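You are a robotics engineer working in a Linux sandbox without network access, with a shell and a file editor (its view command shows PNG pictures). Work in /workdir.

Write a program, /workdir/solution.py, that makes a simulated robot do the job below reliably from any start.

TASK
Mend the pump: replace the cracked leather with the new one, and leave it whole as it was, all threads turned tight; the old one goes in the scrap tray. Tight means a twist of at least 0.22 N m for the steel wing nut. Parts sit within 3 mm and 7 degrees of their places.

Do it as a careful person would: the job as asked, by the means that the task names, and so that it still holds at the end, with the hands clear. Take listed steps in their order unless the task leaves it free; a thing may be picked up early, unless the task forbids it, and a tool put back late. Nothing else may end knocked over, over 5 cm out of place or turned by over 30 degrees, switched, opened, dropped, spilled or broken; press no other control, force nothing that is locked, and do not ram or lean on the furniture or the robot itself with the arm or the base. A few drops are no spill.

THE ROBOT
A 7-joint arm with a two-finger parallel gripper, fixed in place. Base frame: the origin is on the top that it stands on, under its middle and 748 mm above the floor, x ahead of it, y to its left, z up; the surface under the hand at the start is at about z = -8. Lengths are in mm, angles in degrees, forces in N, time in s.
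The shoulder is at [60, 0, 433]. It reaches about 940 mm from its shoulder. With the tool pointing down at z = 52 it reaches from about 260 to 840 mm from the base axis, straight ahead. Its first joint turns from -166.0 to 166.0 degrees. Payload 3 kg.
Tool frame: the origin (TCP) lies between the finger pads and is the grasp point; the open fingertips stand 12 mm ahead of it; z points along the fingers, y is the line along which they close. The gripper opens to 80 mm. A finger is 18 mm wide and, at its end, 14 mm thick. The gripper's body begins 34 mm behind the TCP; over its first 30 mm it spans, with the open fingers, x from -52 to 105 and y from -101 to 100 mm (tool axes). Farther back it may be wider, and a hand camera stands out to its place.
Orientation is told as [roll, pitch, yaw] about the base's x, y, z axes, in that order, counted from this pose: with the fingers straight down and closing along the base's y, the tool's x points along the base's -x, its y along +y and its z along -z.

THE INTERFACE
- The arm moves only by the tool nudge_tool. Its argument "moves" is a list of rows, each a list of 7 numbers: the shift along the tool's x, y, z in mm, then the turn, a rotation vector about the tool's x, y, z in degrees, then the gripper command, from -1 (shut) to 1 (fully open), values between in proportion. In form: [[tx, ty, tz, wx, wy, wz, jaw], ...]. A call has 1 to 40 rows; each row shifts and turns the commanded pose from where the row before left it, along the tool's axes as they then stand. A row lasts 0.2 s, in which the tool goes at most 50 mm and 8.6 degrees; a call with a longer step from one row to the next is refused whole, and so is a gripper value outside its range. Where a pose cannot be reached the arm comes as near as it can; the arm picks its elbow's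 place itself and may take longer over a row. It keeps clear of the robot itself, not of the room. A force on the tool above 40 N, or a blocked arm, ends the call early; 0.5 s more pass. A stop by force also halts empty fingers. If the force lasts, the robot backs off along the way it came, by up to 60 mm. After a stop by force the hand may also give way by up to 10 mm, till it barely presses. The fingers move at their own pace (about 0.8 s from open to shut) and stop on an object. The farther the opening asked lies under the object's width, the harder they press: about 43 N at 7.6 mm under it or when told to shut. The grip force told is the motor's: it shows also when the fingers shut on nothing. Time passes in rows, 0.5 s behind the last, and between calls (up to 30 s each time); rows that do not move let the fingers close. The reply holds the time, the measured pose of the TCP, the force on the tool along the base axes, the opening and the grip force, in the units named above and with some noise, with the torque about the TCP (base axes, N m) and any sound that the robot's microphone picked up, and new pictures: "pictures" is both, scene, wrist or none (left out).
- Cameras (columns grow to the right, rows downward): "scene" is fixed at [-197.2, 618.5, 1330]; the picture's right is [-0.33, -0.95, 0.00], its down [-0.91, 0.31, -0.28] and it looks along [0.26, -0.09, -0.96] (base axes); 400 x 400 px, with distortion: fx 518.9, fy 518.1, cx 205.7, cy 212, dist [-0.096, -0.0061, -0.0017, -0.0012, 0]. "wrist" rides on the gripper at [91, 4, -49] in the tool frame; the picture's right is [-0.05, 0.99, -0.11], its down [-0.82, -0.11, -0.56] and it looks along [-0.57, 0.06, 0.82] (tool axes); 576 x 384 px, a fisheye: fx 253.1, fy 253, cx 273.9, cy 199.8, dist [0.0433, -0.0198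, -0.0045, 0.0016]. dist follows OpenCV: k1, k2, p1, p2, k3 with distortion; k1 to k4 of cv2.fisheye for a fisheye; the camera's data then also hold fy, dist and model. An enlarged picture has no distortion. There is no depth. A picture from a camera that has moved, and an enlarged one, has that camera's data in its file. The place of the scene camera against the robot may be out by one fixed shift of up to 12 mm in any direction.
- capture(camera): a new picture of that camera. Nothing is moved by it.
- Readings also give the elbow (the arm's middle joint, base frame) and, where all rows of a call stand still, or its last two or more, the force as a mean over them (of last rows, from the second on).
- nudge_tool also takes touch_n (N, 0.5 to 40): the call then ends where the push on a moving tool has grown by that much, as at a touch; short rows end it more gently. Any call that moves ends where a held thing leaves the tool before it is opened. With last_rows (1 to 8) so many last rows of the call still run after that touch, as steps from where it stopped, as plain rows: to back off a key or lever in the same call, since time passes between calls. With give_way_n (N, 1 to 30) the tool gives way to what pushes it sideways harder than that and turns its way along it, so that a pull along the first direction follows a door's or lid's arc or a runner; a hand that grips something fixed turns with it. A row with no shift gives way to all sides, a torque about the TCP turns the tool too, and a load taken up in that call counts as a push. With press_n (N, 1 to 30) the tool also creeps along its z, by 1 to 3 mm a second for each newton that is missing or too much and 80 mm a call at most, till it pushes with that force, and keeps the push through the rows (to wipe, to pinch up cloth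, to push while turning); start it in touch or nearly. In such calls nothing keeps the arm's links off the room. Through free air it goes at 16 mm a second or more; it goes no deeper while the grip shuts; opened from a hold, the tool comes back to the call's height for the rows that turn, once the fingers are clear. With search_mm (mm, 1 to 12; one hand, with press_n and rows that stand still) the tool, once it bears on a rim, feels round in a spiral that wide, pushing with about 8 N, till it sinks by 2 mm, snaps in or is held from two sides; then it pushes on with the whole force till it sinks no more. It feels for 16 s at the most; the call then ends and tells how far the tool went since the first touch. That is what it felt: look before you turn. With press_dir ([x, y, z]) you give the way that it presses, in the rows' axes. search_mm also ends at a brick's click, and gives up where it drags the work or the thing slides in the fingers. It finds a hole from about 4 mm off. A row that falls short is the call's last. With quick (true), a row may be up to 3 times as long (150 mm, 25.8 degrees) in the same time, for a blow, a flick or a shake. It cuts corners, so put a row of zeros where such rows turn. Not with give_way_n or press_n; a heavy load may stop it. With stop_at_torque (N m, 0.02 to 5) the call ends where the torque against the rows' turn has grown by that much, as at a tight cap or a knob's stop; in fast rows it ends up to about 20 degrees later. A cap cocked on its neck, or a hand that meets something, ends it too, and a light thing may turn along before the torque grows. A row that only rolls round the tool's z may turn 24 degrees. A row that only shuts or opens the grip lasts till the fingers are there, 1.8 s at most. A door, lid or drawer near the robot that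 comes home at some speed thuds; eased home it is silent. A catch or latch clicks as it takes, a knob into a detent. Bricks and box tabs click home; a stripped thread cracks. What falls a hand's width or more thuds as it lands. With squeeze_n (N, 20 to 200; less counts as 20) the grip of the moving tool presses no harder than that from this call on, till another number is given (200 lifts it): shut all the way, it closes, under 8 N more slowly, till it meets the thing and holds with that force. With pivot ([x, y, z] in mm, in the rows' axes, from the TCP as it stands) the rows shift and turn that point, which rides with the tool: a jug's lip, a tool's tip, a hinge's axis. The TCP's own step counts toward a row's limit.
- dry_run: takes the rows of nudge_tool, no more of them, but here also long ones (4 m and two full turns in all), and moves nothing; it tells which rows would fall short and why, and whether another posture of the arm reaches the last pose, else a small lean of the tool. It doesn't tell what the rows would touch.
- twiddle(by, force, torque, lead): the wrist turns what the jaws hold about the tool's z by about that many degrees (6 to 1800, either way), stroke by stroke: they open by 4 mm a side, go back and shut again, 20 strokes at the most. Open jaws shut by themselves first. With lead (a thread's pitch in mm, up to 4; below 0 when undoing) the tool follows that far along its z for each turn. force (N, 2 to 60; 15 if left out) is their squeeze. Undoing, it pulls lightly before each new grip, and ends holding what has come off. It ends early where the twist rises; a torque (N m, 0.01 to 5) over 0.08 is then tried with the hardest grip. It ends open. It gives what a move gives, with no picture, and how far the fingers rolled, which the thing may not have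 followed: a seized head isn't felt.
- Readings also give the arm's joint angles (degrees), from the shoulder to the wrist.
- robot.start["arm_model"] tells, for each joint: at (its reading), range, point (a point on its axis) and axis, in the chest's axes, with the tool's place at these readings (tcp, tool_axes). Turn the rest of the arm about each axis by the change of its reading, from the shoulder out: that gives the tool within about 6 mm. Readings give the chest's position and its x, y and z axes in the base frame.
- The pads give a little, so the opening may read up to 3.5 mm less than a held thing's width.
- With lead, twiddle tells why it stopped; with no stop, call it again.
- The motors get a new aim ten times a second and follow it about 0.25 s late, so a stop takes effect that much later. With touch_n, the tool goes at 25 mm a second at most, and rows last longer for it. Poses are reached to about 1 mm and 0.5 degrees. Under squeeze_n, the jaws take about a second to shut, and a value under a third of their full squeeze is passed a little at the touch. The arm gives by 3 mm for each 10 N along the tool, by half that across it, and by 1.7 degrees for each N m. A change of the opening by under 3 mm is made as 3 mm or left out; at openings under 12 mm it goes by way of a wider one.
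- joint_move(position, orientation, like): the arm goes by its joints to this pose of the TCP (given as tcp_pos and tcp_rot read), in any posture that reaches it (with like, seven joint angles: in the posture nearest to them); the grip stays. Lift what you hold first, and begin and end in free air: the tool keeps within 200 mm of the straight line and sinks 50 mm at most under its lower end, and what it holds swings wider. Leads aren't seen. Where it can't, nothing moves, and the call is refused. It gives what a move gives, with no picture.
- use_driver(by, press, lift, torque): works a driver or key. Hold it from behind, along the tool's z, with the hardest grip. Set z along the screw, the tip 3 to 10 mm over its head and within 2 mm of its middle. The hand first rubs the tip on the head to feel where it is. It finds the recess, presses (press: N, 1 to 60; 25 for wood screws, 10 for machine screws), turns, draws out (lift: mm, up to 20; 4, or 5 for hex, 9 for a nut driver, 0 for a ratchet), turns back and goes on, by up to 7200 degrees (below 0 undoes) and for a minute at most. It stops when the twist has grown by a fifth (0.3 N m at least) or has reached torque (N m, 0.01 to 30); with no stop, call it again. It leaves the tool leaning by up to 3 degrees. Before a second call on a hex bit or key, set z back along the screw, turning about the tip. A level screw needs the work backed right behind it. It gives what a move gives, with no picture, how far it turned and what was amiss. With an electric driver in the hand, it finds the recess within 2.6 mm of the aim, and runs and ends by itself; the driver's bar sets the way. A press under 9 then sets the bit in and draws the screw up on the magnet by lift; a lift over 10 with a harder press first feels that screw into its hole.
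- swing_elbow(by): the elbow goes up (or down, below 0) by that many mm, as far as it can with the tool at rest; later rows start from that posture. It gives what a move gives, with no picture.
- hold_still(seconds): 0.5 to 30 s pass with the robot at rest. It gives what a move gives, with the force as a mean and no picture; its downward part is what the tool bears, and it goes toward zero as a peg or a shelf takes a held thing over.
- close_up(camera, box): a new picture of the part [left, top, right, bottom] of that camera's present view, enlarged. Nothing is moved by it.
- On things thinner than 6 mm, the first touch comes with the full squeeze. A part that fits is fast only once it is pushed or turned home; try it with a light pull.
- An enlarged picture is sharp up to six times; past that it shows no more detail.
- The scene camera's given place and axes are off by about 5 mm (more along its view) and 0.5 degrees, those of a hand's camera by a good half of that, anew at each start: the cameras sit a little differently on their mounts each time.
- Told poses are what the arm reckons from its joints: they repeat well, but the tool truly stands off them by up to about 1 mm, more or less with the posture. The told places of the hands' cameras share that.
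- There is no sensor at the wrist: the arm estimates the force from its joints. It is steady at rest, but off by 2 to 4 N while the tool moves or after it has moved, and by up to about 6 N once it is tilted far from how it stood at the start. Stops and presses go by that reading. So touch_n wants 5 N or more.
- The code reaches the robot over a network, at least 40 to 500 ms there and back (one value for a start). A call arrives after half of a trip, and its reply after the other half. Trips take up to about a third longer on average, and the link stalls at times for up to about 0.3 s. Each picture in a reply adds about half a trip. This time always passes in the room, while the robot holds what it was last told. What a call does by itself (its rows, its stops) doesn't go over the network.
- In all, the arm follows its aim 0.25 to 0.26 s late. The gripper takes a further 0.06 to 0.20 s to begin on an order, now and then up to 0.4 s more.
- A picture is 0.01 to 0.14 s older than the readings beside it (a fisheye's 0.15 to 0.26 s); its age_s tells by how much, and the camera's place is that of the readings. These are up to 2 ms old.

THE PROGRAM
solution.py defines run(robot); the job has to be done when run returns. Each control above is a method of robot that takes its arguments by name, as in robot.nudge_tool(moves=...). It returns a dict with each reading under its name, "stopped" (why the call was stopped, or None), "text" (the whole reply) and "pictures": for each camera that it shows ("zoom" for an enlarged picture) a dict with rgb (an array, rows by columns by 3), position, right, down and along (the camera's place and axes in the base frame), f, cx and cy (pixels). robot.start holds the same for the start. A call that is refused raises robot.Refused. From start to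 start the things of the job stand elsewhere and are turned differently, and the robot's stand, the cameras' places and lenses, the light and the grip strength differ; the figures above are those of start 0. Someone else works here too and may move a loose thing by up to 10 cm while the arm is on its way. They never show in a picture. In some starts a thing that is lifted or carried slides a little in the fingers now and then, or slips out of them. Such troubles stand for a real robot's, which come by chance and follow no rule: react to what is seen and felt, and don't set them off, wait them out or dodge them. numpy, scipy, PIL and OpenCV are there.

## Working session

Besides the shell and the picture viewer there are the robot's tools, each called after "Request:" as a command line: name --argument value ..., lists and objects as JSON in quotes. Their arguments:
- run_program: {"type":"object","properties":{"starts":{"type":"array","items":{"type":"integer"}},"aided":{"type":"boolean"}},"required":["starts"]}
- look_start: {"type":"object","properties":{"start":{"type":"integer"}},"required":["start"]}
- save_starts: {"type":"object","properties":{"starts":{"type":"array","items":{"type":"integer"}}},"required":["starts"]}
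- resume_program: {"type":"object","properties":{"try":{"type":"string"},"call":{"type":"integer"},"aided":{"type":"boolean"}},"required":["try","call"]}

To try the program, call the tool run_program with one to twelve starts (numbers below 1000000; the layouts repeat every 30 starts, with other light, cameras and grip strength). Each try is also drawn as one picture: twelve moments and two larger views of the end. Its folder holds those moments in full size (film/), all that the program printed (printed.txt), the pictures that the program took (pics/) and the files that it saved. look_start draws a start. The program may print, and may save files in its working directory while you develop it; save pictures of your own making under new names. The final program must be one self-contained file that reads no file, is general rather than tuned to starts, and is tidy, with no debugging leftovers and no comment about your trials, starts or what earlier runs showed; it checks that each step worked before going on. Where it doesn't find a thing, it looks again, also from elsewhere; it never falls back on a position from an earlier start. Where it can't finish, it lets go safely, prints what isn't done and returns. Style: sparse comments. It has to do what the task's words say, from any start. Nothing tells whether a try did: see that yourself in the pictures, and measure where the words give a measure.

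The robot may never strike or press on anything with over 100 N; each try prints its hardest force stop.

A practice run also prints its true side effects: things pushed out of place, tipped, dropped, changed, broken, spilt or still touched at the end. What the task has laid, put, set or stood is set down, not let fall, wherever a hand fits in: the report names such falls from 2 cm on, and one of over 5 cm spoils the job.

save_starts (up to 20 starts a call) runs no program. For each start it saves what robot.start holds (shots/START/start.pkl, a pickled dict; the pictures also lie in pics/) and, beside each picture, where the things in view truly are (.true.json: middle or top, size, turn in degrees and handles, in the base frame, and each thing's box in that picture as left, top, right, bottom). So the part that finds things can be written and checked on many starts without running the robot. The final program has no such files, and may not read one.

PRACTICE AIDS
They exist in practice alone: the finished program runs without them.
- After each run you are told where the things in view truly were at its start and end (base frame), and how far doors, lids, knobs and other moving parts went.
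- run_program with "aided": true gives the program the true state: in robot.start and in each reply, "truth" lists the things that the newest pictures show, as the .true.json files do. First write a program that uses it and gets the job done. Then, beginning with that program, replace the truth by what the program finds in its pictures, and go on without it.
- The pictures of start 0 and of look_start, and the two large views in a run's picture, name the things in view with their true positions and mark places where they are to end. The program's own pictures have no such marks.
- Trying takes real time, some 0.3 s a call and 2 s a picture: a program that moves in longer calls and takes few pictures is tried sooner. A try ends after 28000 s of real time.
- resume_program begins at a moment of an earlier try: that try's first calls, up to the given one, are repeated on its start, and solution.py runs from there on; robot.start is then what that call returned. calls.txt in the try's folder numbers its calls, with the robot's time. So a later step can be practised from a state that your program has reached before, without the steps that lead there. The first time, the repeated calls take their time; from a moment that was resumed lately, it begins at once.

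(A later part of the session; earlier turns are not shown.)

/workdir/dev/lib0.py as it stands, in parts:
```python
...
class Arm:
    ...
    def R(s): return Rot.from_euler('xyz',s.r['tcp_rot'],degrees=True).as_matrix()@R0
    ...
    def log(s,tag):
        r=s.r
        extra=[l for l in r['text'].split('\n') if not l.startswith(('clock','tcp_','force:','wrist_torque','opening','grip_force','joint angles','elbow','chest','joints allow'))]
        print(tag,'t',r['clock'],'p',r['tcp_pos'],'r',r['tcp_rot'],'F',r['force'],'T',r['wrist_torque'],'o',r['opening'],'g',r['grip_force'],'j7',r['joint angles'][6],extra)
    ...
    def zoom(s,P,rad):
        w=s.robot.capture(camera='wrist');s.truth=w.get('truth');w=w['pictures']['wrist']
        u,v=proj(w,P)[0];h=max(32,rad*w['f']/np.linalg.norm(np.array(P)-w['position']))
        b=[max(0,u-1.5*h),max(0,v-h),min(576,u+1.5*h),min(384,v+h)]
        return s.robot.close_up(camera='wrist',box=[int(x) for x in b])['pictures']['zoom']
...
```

```bash
cd /workdir; d=$(ls -d runs/* | tail -1);  head -c -2400 $d/printed.txt | grep -v '^fork' | cut -c1-130 | tail -32; echo $d
```

```text
shut t 143.1 p [47.9, -509.3, 162.2] r [-0.2, -0.2, 176.0] F [-1.2, -2.6, 1.1] T [0.14, -0.21, 0.19] o 18.1 g 42.3 j7 94.4 ['mean 
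pull t 147.4 p [48.0, -509.1, 167.2] r [-0.1, 0.1, -3.8] F [0.5, -2.7, 0.2] T [0.18, -0.16, 0.11] o 18.1 g 42.1 j7 -61.6 []
     steel wing nut [48.0, -509.0, 252.0] 176.0 1 [239.0, 264.0]
set t 158.1 p [154.3, -434.9, 11.7] r [0.1, -0.1, -54.1] F [-0.6, -1.4, 2.7] T [0.19, -0.15, 0.17] o 18.1 g 42.1 j7 22.8 ["stopped
     steel wing nut [154.0, -435.0, 3.0] 126.0 0 [-9.0, 14.0]
     steel wing nut [121.0, -610.0, 147.0] -176.0 0 [135.0, 159.0]
     steel wing nut [121.0, -610.0, 148.0] 5.0 0 [136.0, 160.0]
     steel wing nut [121.0, -610.0, 149.0] -175.0 0 [137.0, 160.0]
     steel wing nut [121.0, -610.0, 149.0] 3.0 0 [137.0, 161.0]
     steel wing nut [121.0, -610.0, 150.0] -177.0 0 [138.0, 162.0]
     steel wing nut [121.0, -610.0, 151.0] 4.0 0 [139.0, 162.0]
     steel wing nut [121.0, -610.0, 151.0] -176.0 0 [139.0, 163.0]
     steel wing nut [121.0, -610.0, 152.0] 4.0 0 [140.0, 164.0]
shut t 285.3 p [120.7, -609.9, 162.1] r [0.1, 0.2, -175.9] F [-0.3, -1.0, 2.7] T [0.09, -0.24, 0.2] o 17.8 g 41.9 j7 57.0 ['mean f
pull t 289.7 p [122.4, -609.8, 162.7] r [0.2, -0.3, 4.7] F [1.4, -3.6, 0.8] T [0.18, -0.42, 0.09] o 17.8 g 42.0 j7 -107.2 ["stoppe
     steel wing nut [121.0, -610.0, 153.0] -176.0 0 [141.0, 164.0]
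shut t 302.1 p [120.7, -609.5, 161.1] r [0.0, -0.1, -176.4] F [0.4, -1.7, 1.5] T [0.18, -0.1, 0.26] o 18.1 g 41.5 j7 58.1 ['mean f
pull t 306.5 p [122.3, -609.8, 161.9] r [0.0, -0.3, 4.4] F [2.3, -2.1, 0.9] T [-0.02, -0.12, 0.25] o 18.1 g 42.2 j7 -107.0 ["stopp
     steel wing nut [121.0, -610.0, 153.0] 5.0 0 [141.0, 165.0]
shut t 319.4 p [120.8, -610.0, 162.0] r [0.1, -0.1, -174.8] F [-1.4, 0.7, 1.4] T [0.19, -0.33, 0.22] o 17.8 g 42.0 j7 56.6 ['mean 
pull t 323.9 p [121.6, -609.6, 165.7] r [0.1, -0.2, 5.4] F [1.1, 0.0, -1.0] T [0.01, -0.27, 0.11] o 17.8 g 42.5 j7 -107.2 []
     steel wing nut [119.0, -610.0, 252.0] -175.0 1 [240.0, 264.0]
set t 335.0 p [224.3, -533.4, 11.7] r [-0.1, 0.1, -54.0] F [-1.5, -1.3, 1.2] T [0.18, -0.21, 0.35] o 17.8 g 42.2 j7 -50.5 ["stoppe
     steel wing nut [224.0, -532.0, 3.0] 126.0 0 [-9.0, 14.0]
knob t 348.8 p [85.0, -559.1, 179.2] r [-0.1, 0.2, -54.0] F [-0.7, -1.6, 0.3] T [0.02, -0.24, 0.15] o 30.0 g 42.6 j7 -56.8 ['mean 
lift t 352.1 p [85.3, -560.6, 205.0] r [0.2, -0.3, -54.0] F [-0.3, -2.6, -3.9] T [0.25, -0.22, 0.14] o 30.0 g 42.2 j7 -55.2 ['stop
     blue pump head [101.0, -549.0, 177.0] 126.0 1 [134.0, 220.0]
lift t 354.6 p [85.3, -559.1, 253.1] r [0.2, -0.3, -54.0] F [-0.8, -2.5, -3.9] T [0.19, -0.09, 0.11] o 30.0 g 41.9 j7 -51.0 ['mean
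     blue pump head [101.0, -547.0, 225.0] 126.0 1 [182.0, 268.0]
set t 364.6 p [278.5, -419.7, 61.0] r [0.2, 0.1, -54.0] F [0.0, -0.7, -1.3] T [0.01, 0.02, 0.22] o 30.0 g 41.8 j7 -44.2 ['stops so
     blue pump head [294.0, -408.0, 33.0] 126.0 0 [-9.0, 75.0]
barrel t 405.6 p [85.2, -560.1, 118.5] r [0.1, -0.1, -54.0] F [0.1, -0.9, 1.5] T [0.15, -0.07, 0.06] o 53.3 g 41.9 j7 -65.1 ['mea
runs/010_start9
```

```bash
cd /workdir; d=runs/010_start9; grep -n "lift t 352" $d/printed.txt | cut -c100-400; python3 - <<'E'
import pickle,numpy as np
from PIL import Image
d='/workdir/runs/010_start9/'
rows=[]
for a,b in(('head','barrel'),('open1','open2'),('socket','stud')):
    rows.append(np.hstack([v[2]['rgb'] for t in(a,b) for v in pickle.load(open(d+t+'.pkl','rb'))[::2]]))
Image.fromarray(np.vstack(rows)).resize((1920,1440)).save('/workdir/v/a.png')
E
```

```text
.14] o 30.0 g 42.2 j7 -55.2 ['stops so far: 1, the hardest at 40 N']
```

View /workdir/v/a.png

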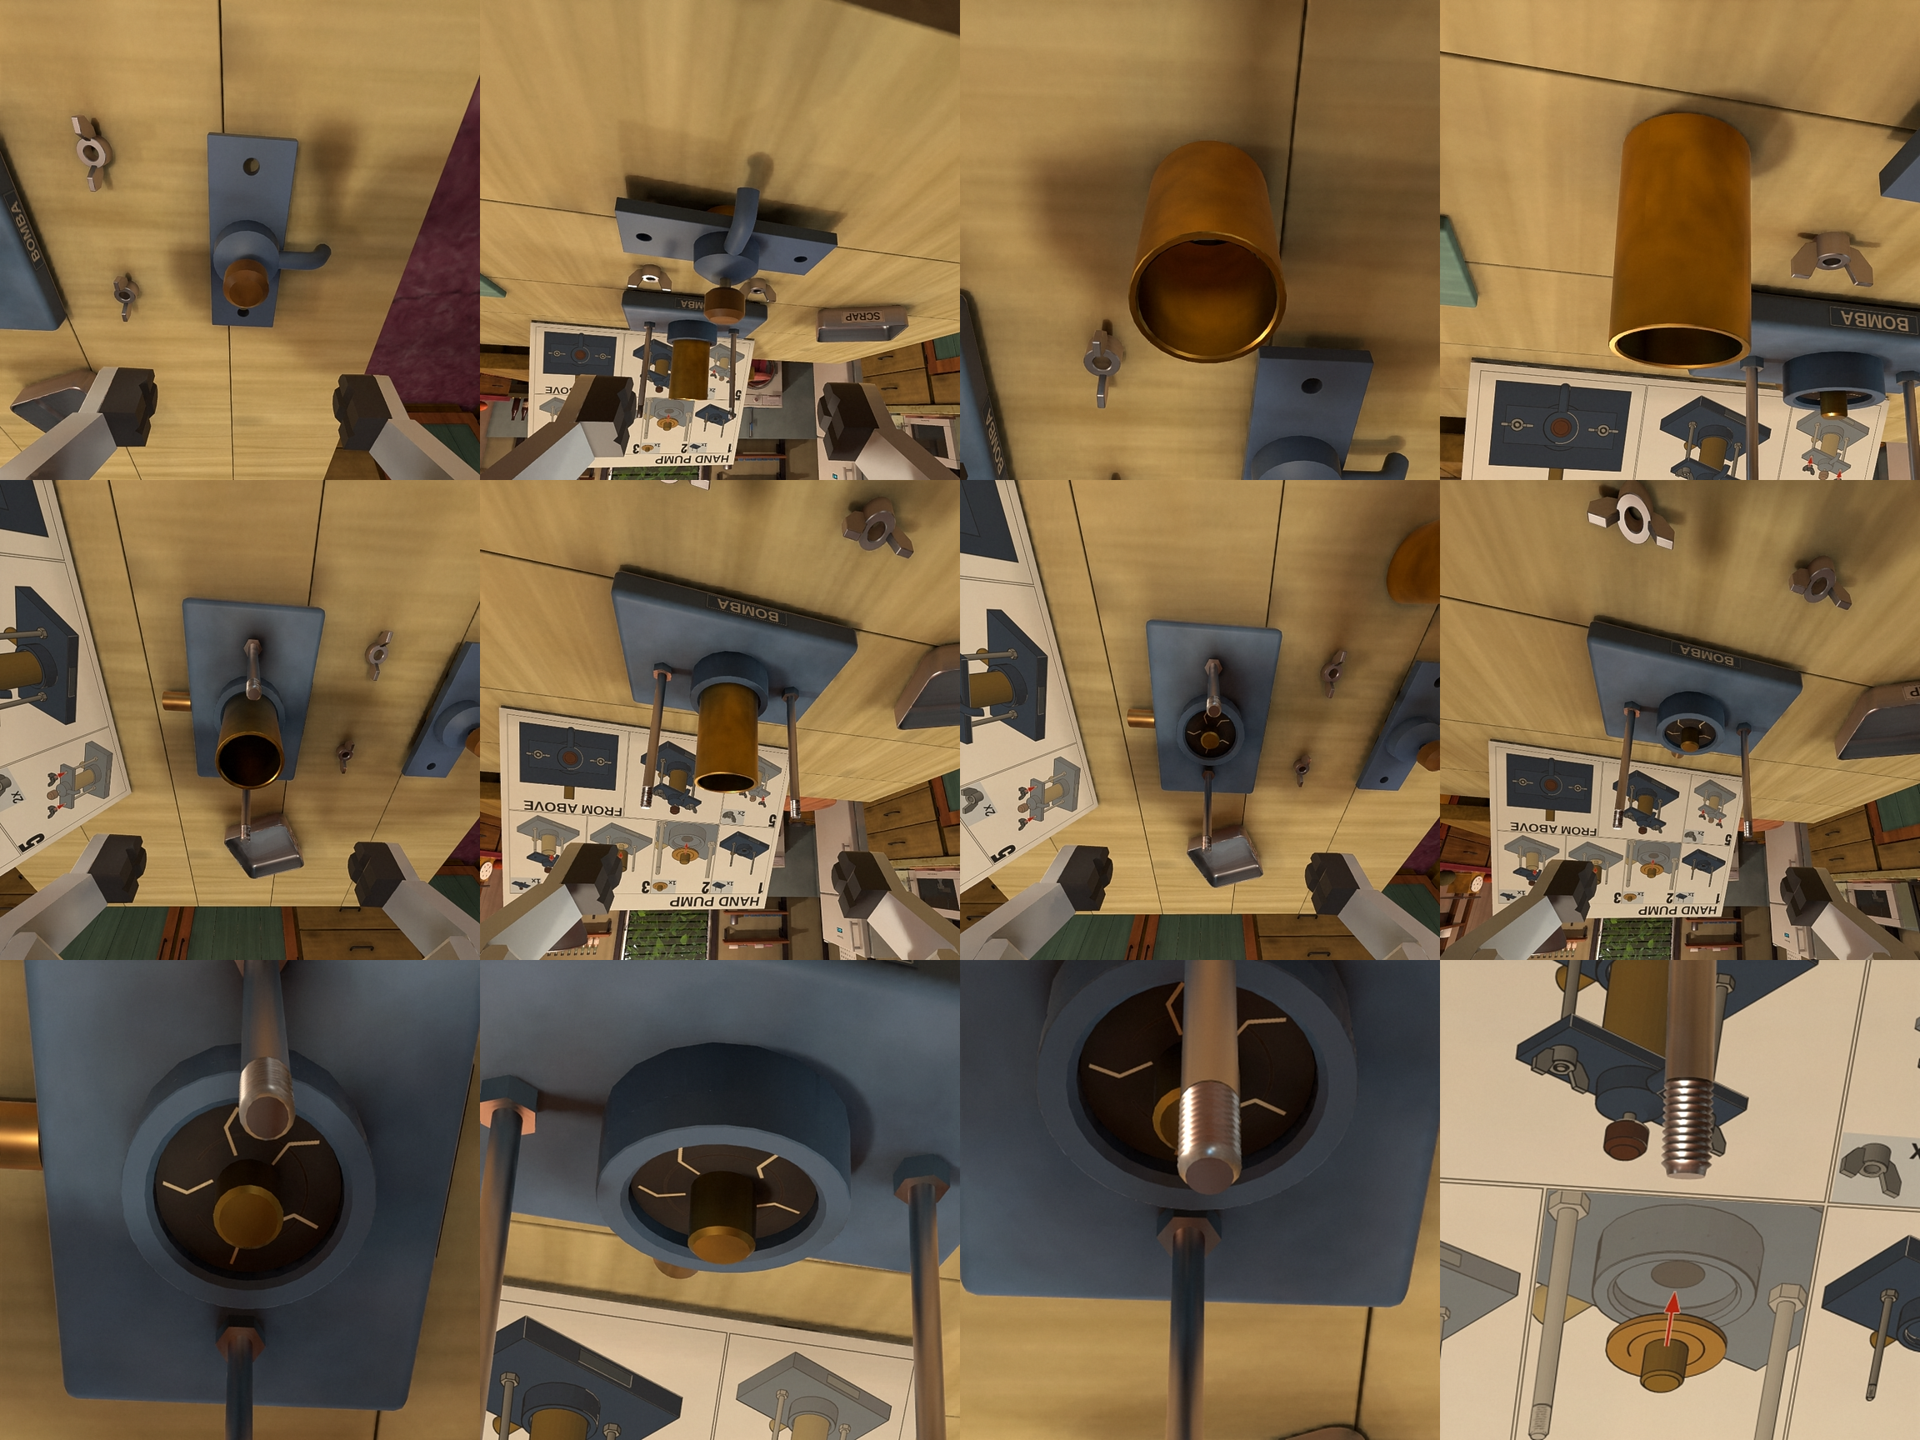

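```bash
cd /workdir; d=runs/010_start9; grep -n "stops so far" $d/printed.txt | head -2 | cut -c1-420; grep -n "^knob" $d/printed.txt; awk '$2>340 && $2<356' $d/calls.txt; tail -3 $d/calls.txt
```

```text
55:knob t 348.8 p [85.0, -559.1, 179.2] r [-0.1, 0.2, -54.0] F [-0.7, -1.6, 0.3] T [0.02, -0.24, 0.15] o 30.0 g 42.6 j7 -56.8 ['mean force: [-1.91, -1.77, 0.58]', 'stops so far: 1, the hardest at 40 N', 'stopped in row 1: the force on the tool passed its limit at 40 N (the readings are from after the stop); the commanded pose is now the measured one']
56:lift t 352.1 p [85.3, -560.6, 205.0] r [0.2, -0.3, -54.0] F [-0.3, -2.6, -3.9] T [0.25, -0.22, 0.14] o 30.0 g 42.2 j7 -55.2 ['stops so far: 1, the hardest at 40 N']
55:knob t 348.8 p [85.0, -559.1, 179.2] r [-0.1, 0.2, -54.0] F [-0.7, -1.6, 0.3] T [0.02, -0.24, 0.15] o 30.0 g 42.6 j7 -56.8 ['mean force: [-1.91, -1.77, 0.58]', 'stops so far: 1, the hardest at 40 N', 'stopped in row 1: the force on the tool passed its limit at 40 N (the readings are from after the stop); the commanded pose is now the measured one']
150 340.2 s nudge_tool
151 342.0 s nudge_tool
152 343.6 s nudge_tool
153 344.9 s nudge_tool
154 346.9 s nudge_tool
155 348.8 s nudge_tool
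156 352.1 s nudge_tool
157 352.5 s capture
158 354.6 s nudge_tool
159 355.0 s capture
160 355.6 s capture
244 482.9 s close_up
245 486.2 s nudge_tool
246 487.4 s nudge_tool
```

```bash
cd /workdir; cat > dev/ratios.py <<'E'
import json,numpy as np,collections
D=collections.defaultdict(list)
for s in range(30):
    seen=collections.defaultdict(dict)
    for c in('scene','wrist'):
        for t in json.load(open(f'/workdir/shots/{s}/pics/000_{c}.true.json'))['things']:
            seen[t['name']][str(t.get('centre'))]=t
    g=lambda n:list(seen[n].values())
    f=g('hand pump foot')[0];h=g('blue pump head')[0]
    k=(f['size'][0]+f['size'][1]+h['size'][0])/(156+128+128);zt=f['foot_top_z'][0]
    D['s'].append(k);D['zt'].append(zt)
    for n in('hand pump foot','blue pump head','brass pump barrel','steel wing nut','new leather'):
        for t in g(n):
            D[n+' size'].append(np.array(t['size'])/k);D[n+' z'].append((np.array(t['foot_top_z'])-zt)/k)
            if n!='new leather':D[n+' yaw'].append((t['yaw']-f['yaw']+180)%360-180)
    n=g('steel wing nut')
    if len(n)==2:D['spacing'].append(np.linalg.norm(np.subtract(n[0]['centre'],n[1]['centre']))/k)
    for n in('spares board','scrap tray'):
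        for t in g(n):D[n].append(t['size'])
    D['scrap'].append(g('scrap')[0]['size']+[g('scrap')[0]['top'][2]-zt])
for k,v in D.items():
    v=np.array(v);print(k,len(v),v.mean(0).round(2),v.min(0).round(2),v.max(0).round(2))
E
python3 dev/ratios.py
```

```text
s 30 1.16 1.07 1.25
zt 30 -5.37 -9.0 0.0
hand pump foot size 30 [155.87 128.06 127.64] [155.5  127.86 127.1 ] [156.28 128.25 128.1 ]
hand pump foot z 30 [  0.   127.52] [  0.   127.06] [  0.   128.12]
hand pump foot yaw 30 0.0 0.0 0.0
blue pump head size 30 [128.06  78.4   67.5 ] [127.86  77.78  67.17] [128.25  78.82  68.07]
blue pump head z 30 [ 95.19 162.75] [ 94.32 161.95] [ 95.9  163.38]
blue pump head yaw 30 -0.03 -1.0 0.0
brass pump barrel size 30 [43.36 43.36 69.25] [42.94 42.94 68.93] [43.81 43.81 69.76]
brass pump barrel z 30 [ 38.02 107.39] [ 37.37 106.78] [ 38.71 108.01]
brass pump barrel yaw 30 0.0 0.0 0.0
steel wing nut size 60 [36.32 15.53 19.03] [35.9  15.13 18.65] [36.77 16.01 19.45]
steel wing nut z 60 [116.37 135.42] [115.68 134.37] [117.06 136.22]
steel wing nut yaw 60 0.0 0.0 0.0
new leather size 30 [43.36 43.36 19.03] [42.94 42.94 18.65] [43.81 43.81 19.45]
new leather z 30 [ 7.81 26.94] [ 6.4  25.29] [ 9.02 27.95]
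spacing 30 100.48 99.84 100.99
spares board 8 [111.38 111.38   9.  ] [105. 105.   8.] [118. 118.  10.]
scrap 30 [121.87 105.67   4.07] [115.  97.   4.] [134. 113.   5.]
scrap tray 5 [131.8 110.8  27.4] [122. 105.  26.] [140. 118.  30.]
```

```bash
cd /workdir; mkdir -p src
cat > src/10_head.py <<'E'
"""Replaces the leather of a hand pump: takes the pump apart, swaps the leather and builds it up again."""
import itertools

import cv2
import numpy as np
from scipy.spatial.transform import Rotation

UP = np.array([0.0, 0.0, 1.0])


def wrap(angle, period=360.0):
    return (angle + period / 2) % period - period / 2


def turn(vector):
    return Rotation.from_rotvec(vector, degrees=True).as_matrix()


def turn_of(matrix):
    return Rotation.from_matrix(matrix).as_rotvec(degrees=True)


def rz(angle):
    c, s = np.cos(np.radians(angle)), np.sin(np.radians(angle))
    return np.array([[c, -s, 0.0], [s, c, 0.0], [0.0, 0.0, 1.0]])


def unit(v):
    return v / (np.linalg.norm(v, axis=-1, keepdims=True) + 1e-12)


def norm(v):
    return float(np.linalg.norm(v))


def heading(v):
    return float(np.degrees(np.arctan2(v[1], v[0])))


def at_height(p, z):
    return np.array([p[0], p[1], z], float)


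class Pose:
    """Place, orientation and scale of a thing."""

    def __init__(self, p, R=None, s=1.0):
        self.p = np.array(p, float)
        self.R = np.eye(3) if R is None else R
        self.s = s

    def __call__(self, points):
        return self.s * np.asarray(points, float) @ self.R.T + self.p

    def __matmul__(self, other):
        return Pose(self(other.p), self.R @ other.R, self.s * other.s)

    def inverse(self):
        return Pose(-self.R.T @ self.p / self.s, self.R.T, 1 / self.s)

    def moved(self, shift=(0, 0, 0), spin=(0, 0, 0), grow=0.0):
        return Pose(self.p + shift, turn(spin) @ self.R, self.s * (1 + grow))

    @property
    def yaw(self):
        return heading(self.R[:, 0])

    @property
    def tilt(self):
        return float(np.degrees(np.arccos(np.clip(self.R[2, 2], -1, 1))))


E
cat > src/20_shape.py <<'E'
# ---------------------------------------------------------------- shapes

class Solid:
    """A convex body lofted through rings of corners, with points along its edges."""

    def __init__(self, rings, spacing=3.0, cavity=None, drawn=True):
        v = np.array(rings, float)
        beside = np.roll(v, -1, 1)
        self.middle = v.mean((0, 1))
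        self.radius = np.linalg.norm(v - self.middle, axis=2).max()
        self.corners = v.reshape(-1, 3)
        self.cavity = cavity
        walls = unit(np.cross(beside[1:] - v[:-1], v[1:] - beside[:-1]))
        walls *= np.sign(np.sum(walls * (v[:-1] - self.middle), 2))[..., None]
        caps = unit(np.cross(v, beside).sum(1))[[0, -1]]
        caps *= np.sign(np.sum(caps * (v[[0, -1], 0] - self.middle), 1))[:, None]
        self.normals = np.vstack([walls.reshape(-1, 3), caps])
        self.offsets = np.sum(self.normals * np.vstack([v[:-1].reshape(-1, 3), v[[0, -1], 0]]), 1)
        self._loft = v, beside, walls, caps, spacing
        self.edges = [self.edge_points(1)] if drawn else []
        if drawn and cavity:
            self.edges.append(cavity.edge_points(-1))

    def edge_points(self, side):
        """Rows of place, direction and the normals of the two faces that meet there."""
        v, beside, walls, caps, spacing = self._loft
        walls = side * walls
        ends = np.broadcast_to(caps[:, None], (2, v.shape[1], 3))
        faces = np.concatenate([ends[:1], walls, ends[1:]])
        around = np.stack([v, beside, faces[:-1], faces[1:]], 2).reshape(-1, 4, 3)
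        along = np.stack([v[:-1], v[1:], walls, np.roll(walls, 1, 1)], 2).transpose(1, 0, 2, 3).reshape(-1, 4, 3)
        edges = np.vstack([around, along])
        length = np.linalg.norm(edges[:, 1] - edges[:, 0], axis=1)
        total = np.cumsum(length)
        marks = np.arange(0.47 * spacing, total[-1], spacing)
        index = np.searchsorted(total, marks)
        share = 1 - (total[index] - marks) / length[index]
        points = edges[index]
        run = points[:, 1] - points[:, 0]
        points[:, 0] += share[:, None] * run
        points[:, 1] = unit(run)
        return points

    def span(self, points, ways, inset):
        slope = ways @ self.normals.T
        slope[np.abs(slope) < 1e-9] = 1e-9
        t = (self.offsets - inset - points @ self.normals.T) / slope
        return np.where(slope < 0, t, 0).max(1).clip(0), np.where(slope > 0, t, 1e6).min(1)

    def hides(self, points, ways, inset=0.15):
        to_middle = self.middle - points
        ahead = np.sum(to_middle * ways, 1).clip(0)
        near = np.flatnonzero(np.sum(to_middle ** 2, 1) - ahead ** 2 < (self.radius - min(inset, 0)) ** 2)
        hidden = np.zeros(len(points), bool)
        if len(near):
            enter, leave = self.span(points[near], ways[near], inset)
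            depth = leave - enter
            if self.cavity:
                a, b = self.cavity.span(points[near], ways[near], -abs(inset) - 0.05)
                depth -= (np.minimum(b, leave) - np.maximum(a, enter)).clip(0)
            hidden[near] = depth > 0.02
        return hidden


class Shape:
    def __init__(self, *solids):
        self.solids = solids
        edges = np.vstack([e for solid in solids for e in solid.edges] or [np.zeros((0, 4, 3))])
        self.points, self.ways, self.face_a, self.face_b = edges.transpose(1, 0, 2)
        self.crease = np.sum(self.face_a * self.face_b, 1) < 0.83
        self.corners = np.vstack([solid.corners for solid in solids])
        self.middle = (self.corners.min(0) + self.corners.max(0)) / 2
        self.radius = np.linalg.norm(self.corners - self.middle, axis=1).max()

    def hides(self, pose, points, eye, inset=0.15):
        back = pose.inverse()
        points = back(points)
        ways = unit(back(eye) - points)
        hidden = np.zeros(len(points), bool)
        for solid in self.solids:
            hidden |= solid.hides(points, ways, inset)
        return hidden

    def visible(self, pose, eye, others=(), most=100000):
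        """Indices of the edge points that show from the eye: outlines and creases."""
        sight = unit(pose.inverse()(eye) - self.points)
        a, b = np.sum(sight * self.face_a, 1), np.sum(sight * self.face_b, 1)
        index = np.flatnonzero(((a > 0) != (b > 0)) | (self.crease & (np.minimum(a, b) > 0.12)))
        if len(index) > most:
            index = index[np.linspace(0, len(index) - 1, most).astype(int)]
        index = index[~self.hides(pose, pose(self.points[index]), eye)]
        for shape, place in others:
            index = index[~shape.hides(place, pose(self.points[index]), eye)]
        return index


def lathe(profile, centre=(0, 0), sides=40, **options):
    a = np.arange(sides) * 2 * np.pi / sides
    rings = [np.stack([centre[0] + r * np.cos(a), centre[1] + r * np.sin(a), np.full(sides, z)], 1)
             for r, z in profile]
    return Solid(rings, **options)


def block(x, y, z, **options):
    return Solid([[(x[0], y[0], h), (x[1], y[0], h), (x[1], y[1], h), (x[0], y[1], h)] for h in z], **options)


def rod(start, end, radius, **options):
    """A round bar in the plane x = 0, between two (y, z) points."""
    start, end = np.array([0, *start], float), np.array([0, *end], float)
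    across = np.cross(unit(end - start), [1, 0, 0])
    a = np.arange(20)[:, None] * np.pi / 10
    ring = radius * (np.cos(a) * [1, 0, 0] + np.sin(a) * across)
    return Solid([start + ring, end + ring], **options)


def rounded_ring(half_x, half_y, radius, z):
    ring = []
    for quarter, (sx, sy) in enumerate([(1, 1), (-1, 1), (-1, -1), (1, -1)]):
        for a in np.radians(90 * quarter + np.linspace(0, 90, 5)):
            ring.append((sx * (half_x - radius) + radius * np.cos(a), sy * (half_y - radius) + radius * np.sin(a), z))
    return ring


E
cat > src/40_view.py <<'E'
# ---------------------------------------------------------------- pictures

class View:
    """A picture with its camera; tool is the hand's pose for a picture from the wrist."""

    def __init__(self, picture, tool=None, mount=None):
        self.data = picture
        self.rgb = np.asarray(picture["rgb"])
        self.size = np.array(self.rgb.shape[1::-1])
        self.focal = np.array([picture["f"], picture.get("fy", picture["f"])])
        self.centre = np.array([picture["cx"], picture["cy"]])
        axes = np.array([picture["right"], picture["down"], picture["along"]], float).T
        self.told = Pose(picture["position"], Rotation.from_matrix(axes).as_matrix())
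        self.camera = self.told @ mount if mount else self.told
        self.tool = tool
        self.blockers = []
        self.tone = cv2.GaussianBlur(np.log(self.rgb.astype(np.float32) + 20), (0, 0), 1.0)
        self._edge_maps = {}

    def project(self, points, camera=None):
        camera = camera or self.camera
        q = (np.asarray(points) - camera.p) @ camera.R
        xy, z = q[..., :2], q[..., 2:]
        model, k = self.data.get("model"), self.data.get("dist")
        if model == "fisheye":
            r = np.linalg.norm(xy, axis=-1, keepdims=True) + 1e-9
            t = np.arctan2(r, z)
            flat = xy * t / r * np.polyval([k[3], k[2], k[1], k[0], 1], np.minimum(t * t, 2.5))
        else:
            flat = xy / np.maximum(z, 1e-3)
            if model == "radial":
                r2 = np.minimum(np.sum(flat ** 2, -1, keepdims=True), 1.5)
                skew = np.array([k[3], k[2]])
                flat = flat * (np.polyval([k[4], k[1], k[0], 1], r2) + 2 * (flat.clip(-2, 2) @ skew)[..., None]) + r2 * skew
        return flat * self.focal + self.centre

    def shows(self, pixels, margin=3):
        return np.all((pixels >= margin) & (pixels <= self.size - 1 - margin), -1)

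    def pixels_per_mm(self, point):
        across = unit(np.cross(point - self.camera.p, self.camera.R[:, 1]))
        return norm(self.project(point + across) - self.project(point))

    def sample(self, pixels, image=None):
        pixels = np.asarray(pixels, np.float32)
        grid = pixels.reshape(len(pixels), -1, 2)
        values = cv2.remap(self.tone if image is None else image, grid, None, cv2.INTER_LINEAR,
                           borderMode=cv2.BORDER_REPLICATE)
        return values.reshape(*pixels.shape[:-1], -1)

    def outline(self, shape, pose, others=(), most=100000):
        """Visible edge points of a shape: their indices, pixels and normals in the picture."""
        index = shape.visible(pose, self.camera.p, [*others, *self.blockers], most)
        pixels = self.project(pose(shape.points[index]))
        run = self.project(pose(shape.points[index] + 0.2 * shape.ways[index])) - pixels
        return index, pixels, unit(run[:, ::-1] * [1, -1])

    def nearest_edges(self, pixels, normals, reach):
        """Along each normal, the way to the likeliest edge and how distinct that is (0 to 1)."""
        steps = np.arange(-int(2 * reach) - 3, int(2 * reach) + 4)
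        line = pixels[:, None] + steps[None, :, None] * normals[:, None]
        aside = (normals[:, ::-1] * [1, -1])[:, None]
        strips = [self.sample(line + k * aside) for k in (-2, 0, 2)]
        profile = sum(strips) / 3
        slope = np.linalg.norm(profile[:, 2:] - profile[:, :-2], axis=2) / 2
        skew = np.linalg.norm(strips[2] - strips[0], axis=2)[:, 2:-2] / 4
        left, mid, right = slope[:, :-2], slope[:, 1:-1], slope[:, 2:]
        peak = (mid > left) & (mid >= right) & (skew < 0.5 * mid)
        place = steps[2:-2] + (0.5 * (left - right) / np.minimum(left - 2 * mid + right, -1e-9)).clip(-0.5, 0.5)
        clear = peak * mid ** 2 / (mid ** 2 + (0.012 + 2.5 * np.percentile(slope, 30)) ** 2)
        best = np.argmax(clear ** 2 * np.exp(-0.5 * (place / reach) ** 2), 1)
        rows = np.arange(len(pixels))
        return place[rows, best], clear[rows, best]


E
cat > dev/geo.py <<'E'
import sys,json,glob,pickle
for f in('10_head','20_shape','40_view'): exec(open(f'/workdir/src/{f}.py').read())
from PIL import Image
G=dict(fx=90,fy=60,fz=22,fr=3,sr=34,sz=50,sc=28,si=26,sd=3,st=4,stz=147.3,stc=1.2,pr=9,pz=12,py=88,
 hx=74,hy=28,hz0=124,hz1=134,hole=5,dr=23,dz=150,dr2=7,dz2=162,nk=4,kr=14.5,kz0=168,kz1=171,kz2=184,kz3=188,kr0=11,kr3=11,gr=20.5,gr0=17,gz=114,
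 s1y=-42,s1z=144,s2y=-53,s2z=139,s3y=-57,s3z=129,s0z=144,spr=6.5,
 br=25,bi=22,nr=9,nh=12,ni=4.2,wt=2,w1r=14,w1z=3,w0z=2,w2r=21,w2z=12,w3r=21,w3z=22,w4r=14,w5z=12,lr=25,lh=4,wr=9,wh=22,wc=1.5,hr=8,hh=7)
try: G.update(json.load(open('/workdir/dev/geo.json')))
except Exception: pass
class O:pass
def shapes(G):
    g=O();g.__dict__.update(G);S={}
    lev=[(g.fr*(1-np.sin(a)),g.fr*(1-np.cos(a))) for a in np.radians([10,30,60,90])]
    lev+= [(i,g.fz-z) for i,z in lev[::-1]]
    slab=Solid([rounded_ring(g.fx-i,g.fy-i,g.fr-i,z) for i,z in lev],4)
    S['foot']=Shape(slab,lathe([(g.sr,g.fz),(g.sr,g.sz)],cavity=lathe([(g.si,40),(g.si,g.sz-g.sd),(g.sc,g.sz)]) if 0 else lathe([(g.si,g.sz-g.sd),(g.sc,g.sz)])),
       *[lathe([(g.st,g.fz),(g.st,g.stz-g.stc),(g.st-g.stc,g.stz)],(x,0),24,spacing=2) for x in(-58,58)],rod((50,g.pz),(g.py,g.pz),g.pr),
       *[lathe([(g.hr,g.fz),(g.hr,g.fz+g.hh)],(x,0),6,spacing=2) for x in(-58,58)])
    sp=[(-15,g.s0z),(g.s1y,g.s1z),(g.s2y,g.s2z),(g.s3y,g.s3z)]
    S['head']=Shape(*[block(x,(-g.hy,g.hy),(g.hz0,g.hz1),spacing=2,cavity=lathe([(g.hole,g.hz0),(g.hole,g.hz1)],(c,0),24,spacing=1)) for x,c in(((-g.hx,g.hx),-58),((-g.hx,g.hx),58))],
       lathe([(g.dr,g.hz1),(g.dr,g.dz),(g.dr2,g.dz2)]),lathe([(g.nk,g.dz2-2),(g.nk,g.kz0+2)],sides=16),
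       lathe([(g.kr0,g.kz0),(g.kr,g.kz1),(g.kr,g.kz2),(g.kr3,g.kz3)],spacing=2),lathe([(g.gr0,110),(g.gr,g.gz),(g.gr,g.hz0)]),
       *[rod(a,b,g.spr) for a,b in zip(sp,sp[1:])])
    S['barrel']=Shape(lathe([(g.br,44),(g.br,124)],cavity=lathe([(g.bi,44),(g.bi,124)])))
    w=[(7,g.w0z),(g.w1r,g.w1z),(g.w2r,g.w2z),(g.w3r,g.w3z),(g.w4r,g.w3z),(7,g.w5z)]
    S['nut']=Shape(lathe([(g.nr,0),(g.nr,g.nh)],spacing=1,cavity=lathe([(g.ni,0),(g.ni,g.nh)],spacing=1)),*[Solid([[(k*r,y,z) for r,z in w] for y in(-g.wt,g.wt)],1) for k in(-1,1)])
    S['leather']=Shape(lathe([(g.lr,0),(g.lr,g.lh)],spacing=2),lathe([(g.wr,g.lh),(g.wr,g.wh-g.wc),(g.wr-g.wc,g.wh)],spacing=1.5))
    return S
def load(f):
    p=json.load(open(f[:-4]+'.json'));p['rgb']=np.array(Image.open(f).convert('RGB'));return p
def draw(v,items,k=1):
    im=cv2.resize(v.rgb,None,fx=k,fy=k,interpolation=cv2.INTER_CUBIC);im=(255*(im/255)**0.7).astype(np.uint8)
    for i,(s,p) in enumerate(items):
        idx,px,n=v.outline(s,p,items[:i]+items[i+1:])
        for q in px[v.shows(px)]: cv2.circle(im,tuple(np.round(((q+.5)*k-.5)*16).astype(int).tolist()),12,(0,255,0),-1,cv2.LINE_AA,4)
    return im
def save(ims,nc,f='/workdir/v/a.png',k=1):
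    h=max(i.shape[0] for i in ims);w=max(i.shape[1] for i in ims)
    W=np.zeros((h*((len(ims)+nc-1)//nc),w*nc,3),np.uint8)
    for j,i in enumerate(ims): W[j//nc*h:j//nc*h+i.shape[0],j%nc*w:j%nc*w+i.shape[1]]=i
    Image.fromarray(cv2.resize(W,None,fx=k,fy=k,interpolation=cv2.INTER_AREA)).save(f)
if __name__=='__main__':
    V8=[View(load(f)) for f in sorted(glob.glob('/workdir/runs/004_start8/pics/*zoom.png'))]
    print(V8[0].data.keys())
    S=shapes(G);P=Pose([399,-304,-6.3],rz(123),1.083)
    items=[(S[n],P) for n in('foot','head','barrel')]+[(S['nut'],P@Pose([x,0,134.4])) for x in(-58,58)]
    save([draw(V8[i],items) for i in(3,4,9,15,18,19)],3)
E
python3 dev/geo.py
```

```text
dict_keys(['position', 'right', 'down', 'along', 'f', 'cx', 'cy', 'age_s', 'rgb'])
```

View /workdir/v/a.png

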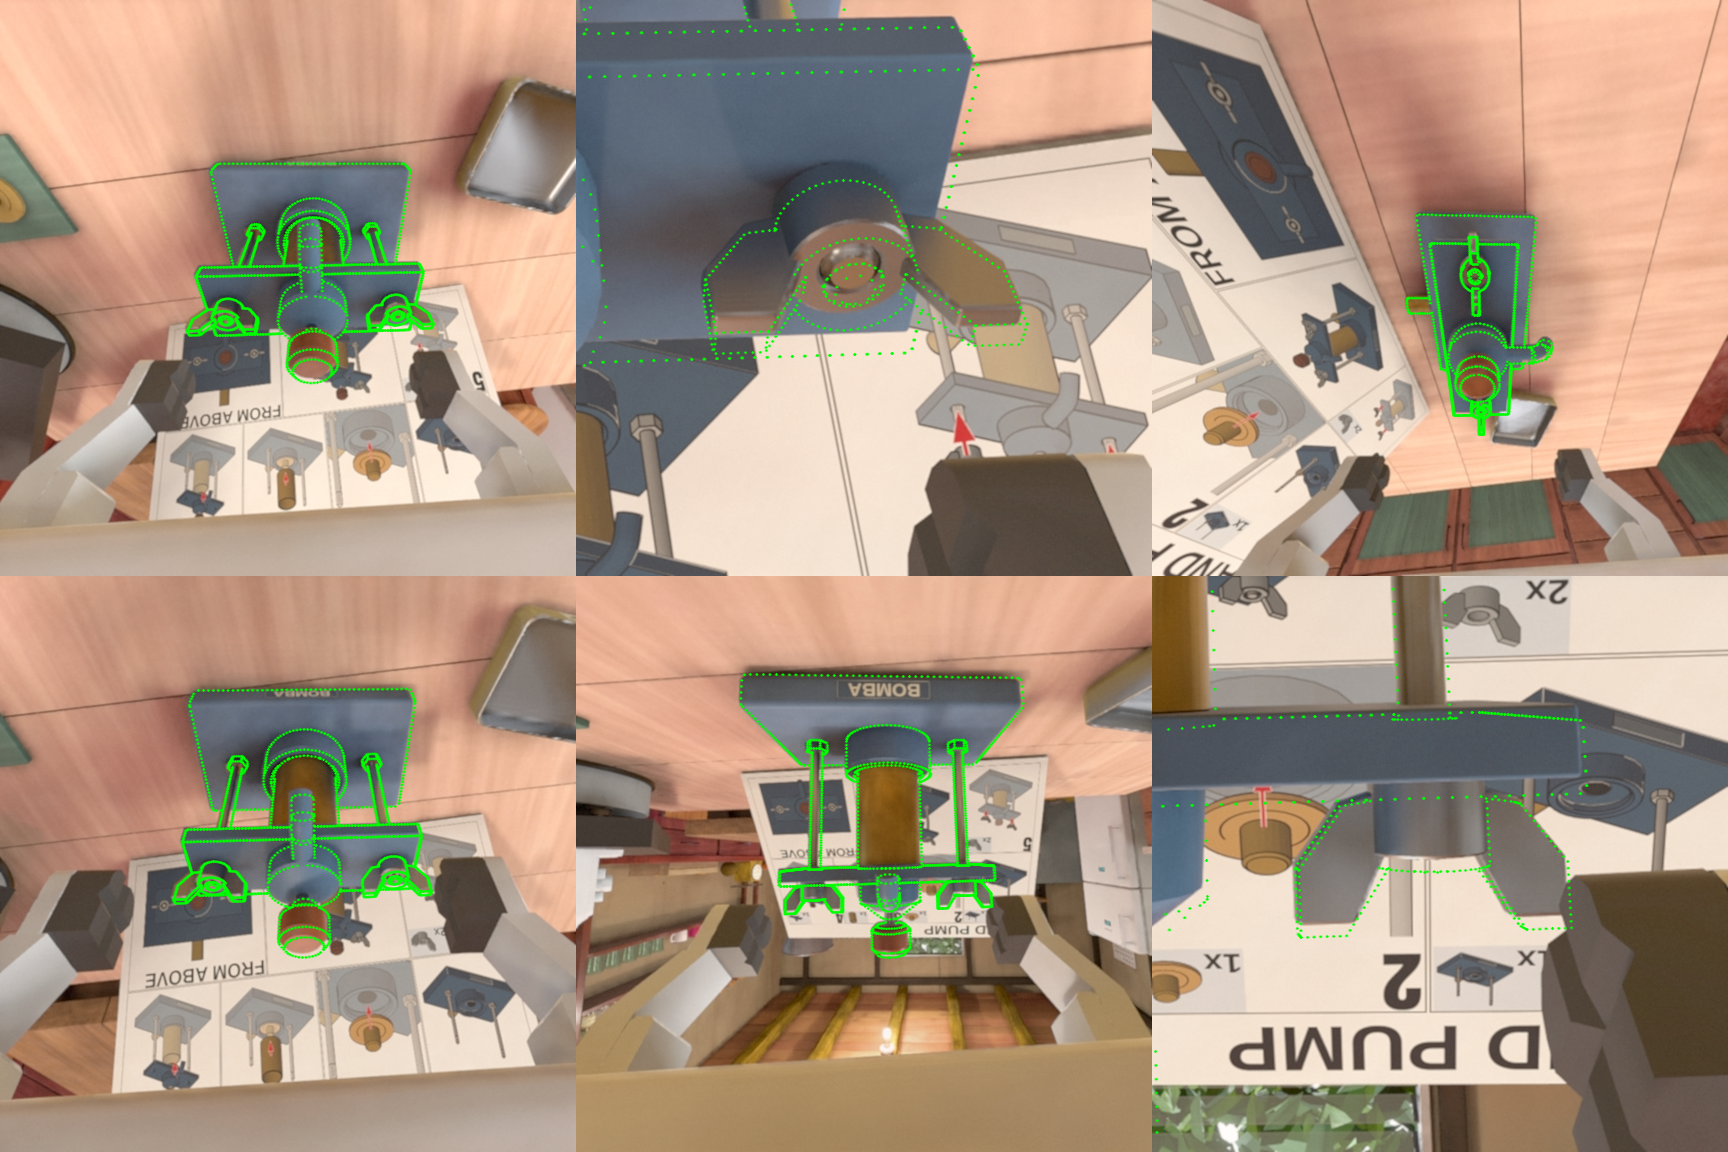

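```bash
cd /workdir; cat > dev/geofit.py <<'E'
from geo import *
X={};SIG={}
def par(n,v,sig): X[n]=v;SIG[n]=sig
fixed=dict(fx=90,hx=74,br=25,lr=25,hz0=124,wh=22)
for k,v in G.items(): par('g.'+k,v,0.001 if k in fixed else 2)
def obj(n,p,yaw,sy=2):
    for i,c in enumerate('xyz'):par(n+'.'+c,p[i],2)
    par(n+'.a',yaw,sy)
def pose(X,n,s,z0=0): return Pose([X[n+'.x'],X[n+'.y'],X[n+'.z']],rz(X[n+'.a']),X[s])@Pose([0,0,-z0])
V=[]
def add(pic,m,items,station):
    if station+'.0' not in X:
        for i in range(3):par(f'{station}.{i}',0,0.15)
    V.append((View(pic),m,items,station))
for m in('m8','m9'):
    for i in range(6):par(f'{m}.{i}',0,3 if i<3 else .4)
par('s8',1.083,.005);par('s9',1.073,.005)
for n in('foot','head','barrel'):obj('8'+n,[399,-304,-6.3],123,2 if n!='barrel' else .01)
obj('8n1',[433,-357,139],123);obj('8n2',[365,-251,139],123)
it8=[(n,'8'+n,'s8',0) for n in('foot','head','barrel')]+[('nut','8n1','s8',0),('nut','8n2','s8',0)]
for i,f in enumerate(sorted(glob.glob('/workdir/runs/004_start8/pics/*zoom.png'))):add(load(f),'m8',it8,'st8_%d'%(i//3))
obj('9foot',[85,-560,-9],126);obj('9bin',[85,-560,-9],126,.01);obj('9b',[143,-332,-9],126,.01);obj('9head',[278.8,-419,-9],126);obj('9n1',[154,-435,-9],126);obj('9l',[85,-560,34],126,.01)
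F=('foot','9foot','s9',0);L=('leather','9l','s9',0)
for t,items in dict(head=[('head','9head','s9',110)],barrel=[('barrel','9b','s9',44)],nut=[('nut','9n1','s9',0)],open1=[F,('barrel','9bin','s9',0)],open2=[F,L],socket=[F,L],stud=[F,L]).items():
    for i,v in enumerate(pickle.load(open(f'/workdir/runs/010_start9/{t}.pkl','rb'))):add(v[2],'m9',items,f'st9{t}{i}')
keys=list(X);X0=dict(X);sig=np.array([SIG[k] for k in keys])
def cam(X,v,m,st): return (v.told@Pose([X[f'{m}.{i}'] for i in range(3)],turn([X[f'{m}.{i}'] for i in range(3,6)]))).moved([X[f'{st}.{i}'] for i in range(3)])
for it,(mm,geo) in enumerate([(3,0),(2,0),(1.5,0),(1.5,0),(2,1),(1.5,1),(1.5,1),(1,1),(.7,1),(.5,1),(.4,1),(.3,1)]):
    S=shapes({k:X['g.'+k] for k in G});M=[]
    for v,m,items,st in V:
        v.camera=cam(X,v,m,st);its=[(S[i[0]],pose(X,*i[1:])) for i in items]
        for j,(s,p) in enumerate(its):
            idx,px,n=v.outline(s,p,its[:j]+its[j+1:]);ok=v.shows(px,8);idx,px,n=idx[ok],px[ok],n[ok]
            if len(idx)<3:continue
            sc=np.linalg.norm(v.project(p(s.points[idx])+v.camera.R[:,0])-px,axis=1);reach=max(1,mm*np.median(sc))
            d,c=v.nearest_edges(px,n,reach)
            M.append((v,m,st,items[j],idx,px+d[:,None]*n,n,c/(1+(d/(0.7*reach))**2)/np.hypot(.7,0.15*sc),d/sc,c))
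    def res(X,S):
        return np.concatenate([w*np.sum(n*(v.project(pose(X,*i[1:])(S[i[0]].points[idx]),cam(X,v,m,st))-q),1) for v,m,st,i,idx,q,n,w,_,_ in M])
    r=res(X,S);J=np.zeros((len(r),len(keys)),np.float32)
    for j,k in enumerate(keys):
        Y=dict(X);Y[k]+=1e-6
        if k[:2]=='g.':
            if geo:
                col=(res(Y,shapes({k:Y['g.'+k] for k in G}))-r)/1e-6;col[abs(col)>100]=0;J[:,j]=col
        else:J[:,j]=(res(Y,S)-r)/1e-6
    J=J.astype(float)/3;r=r/3
    dx=np.linalg.solve(J.T@J+np.diag(sig**-2),-J.T@r-np.array([X[k]-X0[k] for k in keys])/sig**2)
    for k,d in zip(keys,dx):X[k]+=d
    print(it,len(r),np.median(abs(np.concatenate([m[8][m[9]>.4] for m in M]))))
print({k[2:]:round(float(v),2) for k,v in X.items() if k[:2]=='g.'})
print({k:round(float(v),3 if k[0]=='s' else 2) for k,v in X.items() if k[:2] not in('g.','st')})
print(np.round([v for k,v in X.items() if k[:2]=='st'],1))
json.dump({k:X['g.'+k] for k in G},open('/workdir/dev/geo.json','w'))
S=shapes({k:X['g.'+k] for k in G})
ims=[draw(v,[(S[i[0]],pose(X,*i[1:])) for i in items],2) for v,m,items,st in V]
pickle.dump(ims,open('/tmp/ims.pkl','wb'))
E
cd dev; time python3 geofit.py; python3 -c "
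from geo import *
ims=pickle.load(open('/tmp/ims.pkl','rb'))
h=lambda i:cv2.resize(i,(576,576),interpolation=cv2.INTER_AREA)
save([h(ims[19]),ims[21][260:836,330:906],ims[23][300:876,300:876],h(ims[36]),h(ims[38]),ims[18][160:736,330:906]],3)"
```

```text
0 28120 1.7960003666464028
1 28007 1.059164963792718
2 27937 0.8444831237496744
3 27890 0.7625525928405437
4 27848 0.7250146066958834
5 27756 0.4561022198072767
6 27810 0.3781364159952449
7 27801 0.29806435372628637
8 27824 0.2693658568401653
9 27849 0.25092003129779034
10 27861 0.2320448935404592
11 27868 0.21615500155393155
{'fx': 90.0, 'fy': 59.99, 'fz': 23.65, 'fr': 5.34, 'sr': 33.97, 'sz': 48.86, 'sc': 26.88, 'si': 26.7, 'sd': 0.24, 'st': 3.84, 'stz': 146.8, 'stc': 0.76, 'pr': 9.34, 'pz': 12.13, 'py': 87.9, 'hx': 74.0, 'hy': 26.91, 'hz0': 124.0, 'hz1': 133.34, 'hole': 4.92, 'dr': 23.14, 'dz': 149.67, 'dr2': 6.29, 'dz2': 161.64, 'nk': 3.87, 'kr': 14.01, 'kz0': 167.8, 'kz1': 170.94, 'kz2': 183.72, 'kz3': 187.77, 'kr0': 10.61, 'kr3': 9.96, 'gr': 20.24, 'gr0': 17.86, 'gz': 114.0, 's1y': -42.28, 's1z': 143.78, 's2y': -52.48, 's2z': 138.67, 's3y': -57.8, 's3z': 127.55, 's0z': 143.87, 'spr': 6.52, 'br': 25.0, 'bi': 22.61, 'nr': 9.04, 'nh': 12.21, 'ni': 4.31, 'wt': 1.75, 'w1r': 13.8, 'w1z': 4.68, 'w0z': 2.95, 'w2r': 21.0, 'w2z': 13.81, 'w3r': 20.74, 'w3z': 22.47, 'w4r': 12.06, 'w5z': 12.42, 'lr': 25.0, 'lh': 4.0, 'wr': 8.76, 'wh': 22.0, 'wc': 0.78, 'hr': 8.84, 'hh': 7.26}
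{'m8.0': -0.27, 'm8.1': 2.51, 'm8.2': 1.31, 'm8.3': 0.16, 'm8.4': 0.31, 'm8.5': 0.03, 'm9.0': 0.36, 'm9.1': 1.92, 'm9.2': 3.27, 'm9.3': -0.3, 'm9.4': -0.15, 'm9.5': 0.03, 's8': 1.082, 's9': 1.071, '8foot.x': 399.46, '8foot.y': -303.69, '8foot.z': -5.26, '8foot.a': 123.0, '8head.x': 399.44, '8head.y': -303.83, '8head.z': -6.49, '8head.a': 123.07, '8barrel.x': 398.59, '8barrel.y': -304.42, '8barrel.z': -6.77, '8barrel.a': 123.0, '8n1.x': 433.71, '8n1.y': -356.57, '8n1.z': 138.15, '8n1.a': 123.5, '8n2.x': 365.04, '8n2.y': -251.12, '8n2.z': 138.1, '8n2.a': 122.97, '9foot.x': 85.23, '9foot.y': -559.09, '9foot.z': -6.8, '9foot.a': 126.02, '9bin.x': 85.37, '9bin.y': -558.64, '9bin.z': -9.67, '9bin.a': 126.0, '9b.x': 143.1, '9b.y': -331.53, '9b.z': -9.37, '9b.a': 126.0, '9head.x': 278.5, '9head.y': -418.95, '9head.z': -9.54, '9head.a': 125.93, '9n1.x': 154.06, '9n1.y': -434.71, '9n1.z': -7.44, '9n1.a': 126.13, '9l.x': 85.18, '9l.y': -559.08, '9l.z': 34.97, '9l.a': 126.0}
[ 0.8  0.4 -0.2 -0.1 -0.2 -0.1 -0.5 -0.2 -0.  -0.1 -0.1  0.1 -0.1  0.
  0.   0.  -0.   0.1 -0.   0.1  0.2  0.   0.  -0.  -0.1  0.1  0.   0.1
 -0.1  0.  -0.  -0.   0.  -0.   0.   0.   0.  -0.  -0.  -0.1 -0.  -0.
  0.   0.1 -0.   0.  -0.   0.   0.  -0.   0.  -0.  -0.   0.   0.1 -0.
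 -0.   0.1  0.1  0.  -0.   0.  -0.   0.  -0.   0.  -0.  -0.  -0.  -0.2
  0.1  0.   0.1 -0.1  0.  -0.  -0.  -0.  -0.   0.   0.   0.  -0.  -0. ]
real	0m23.740s
user	0m24.679s
sys	0m0.902s
```

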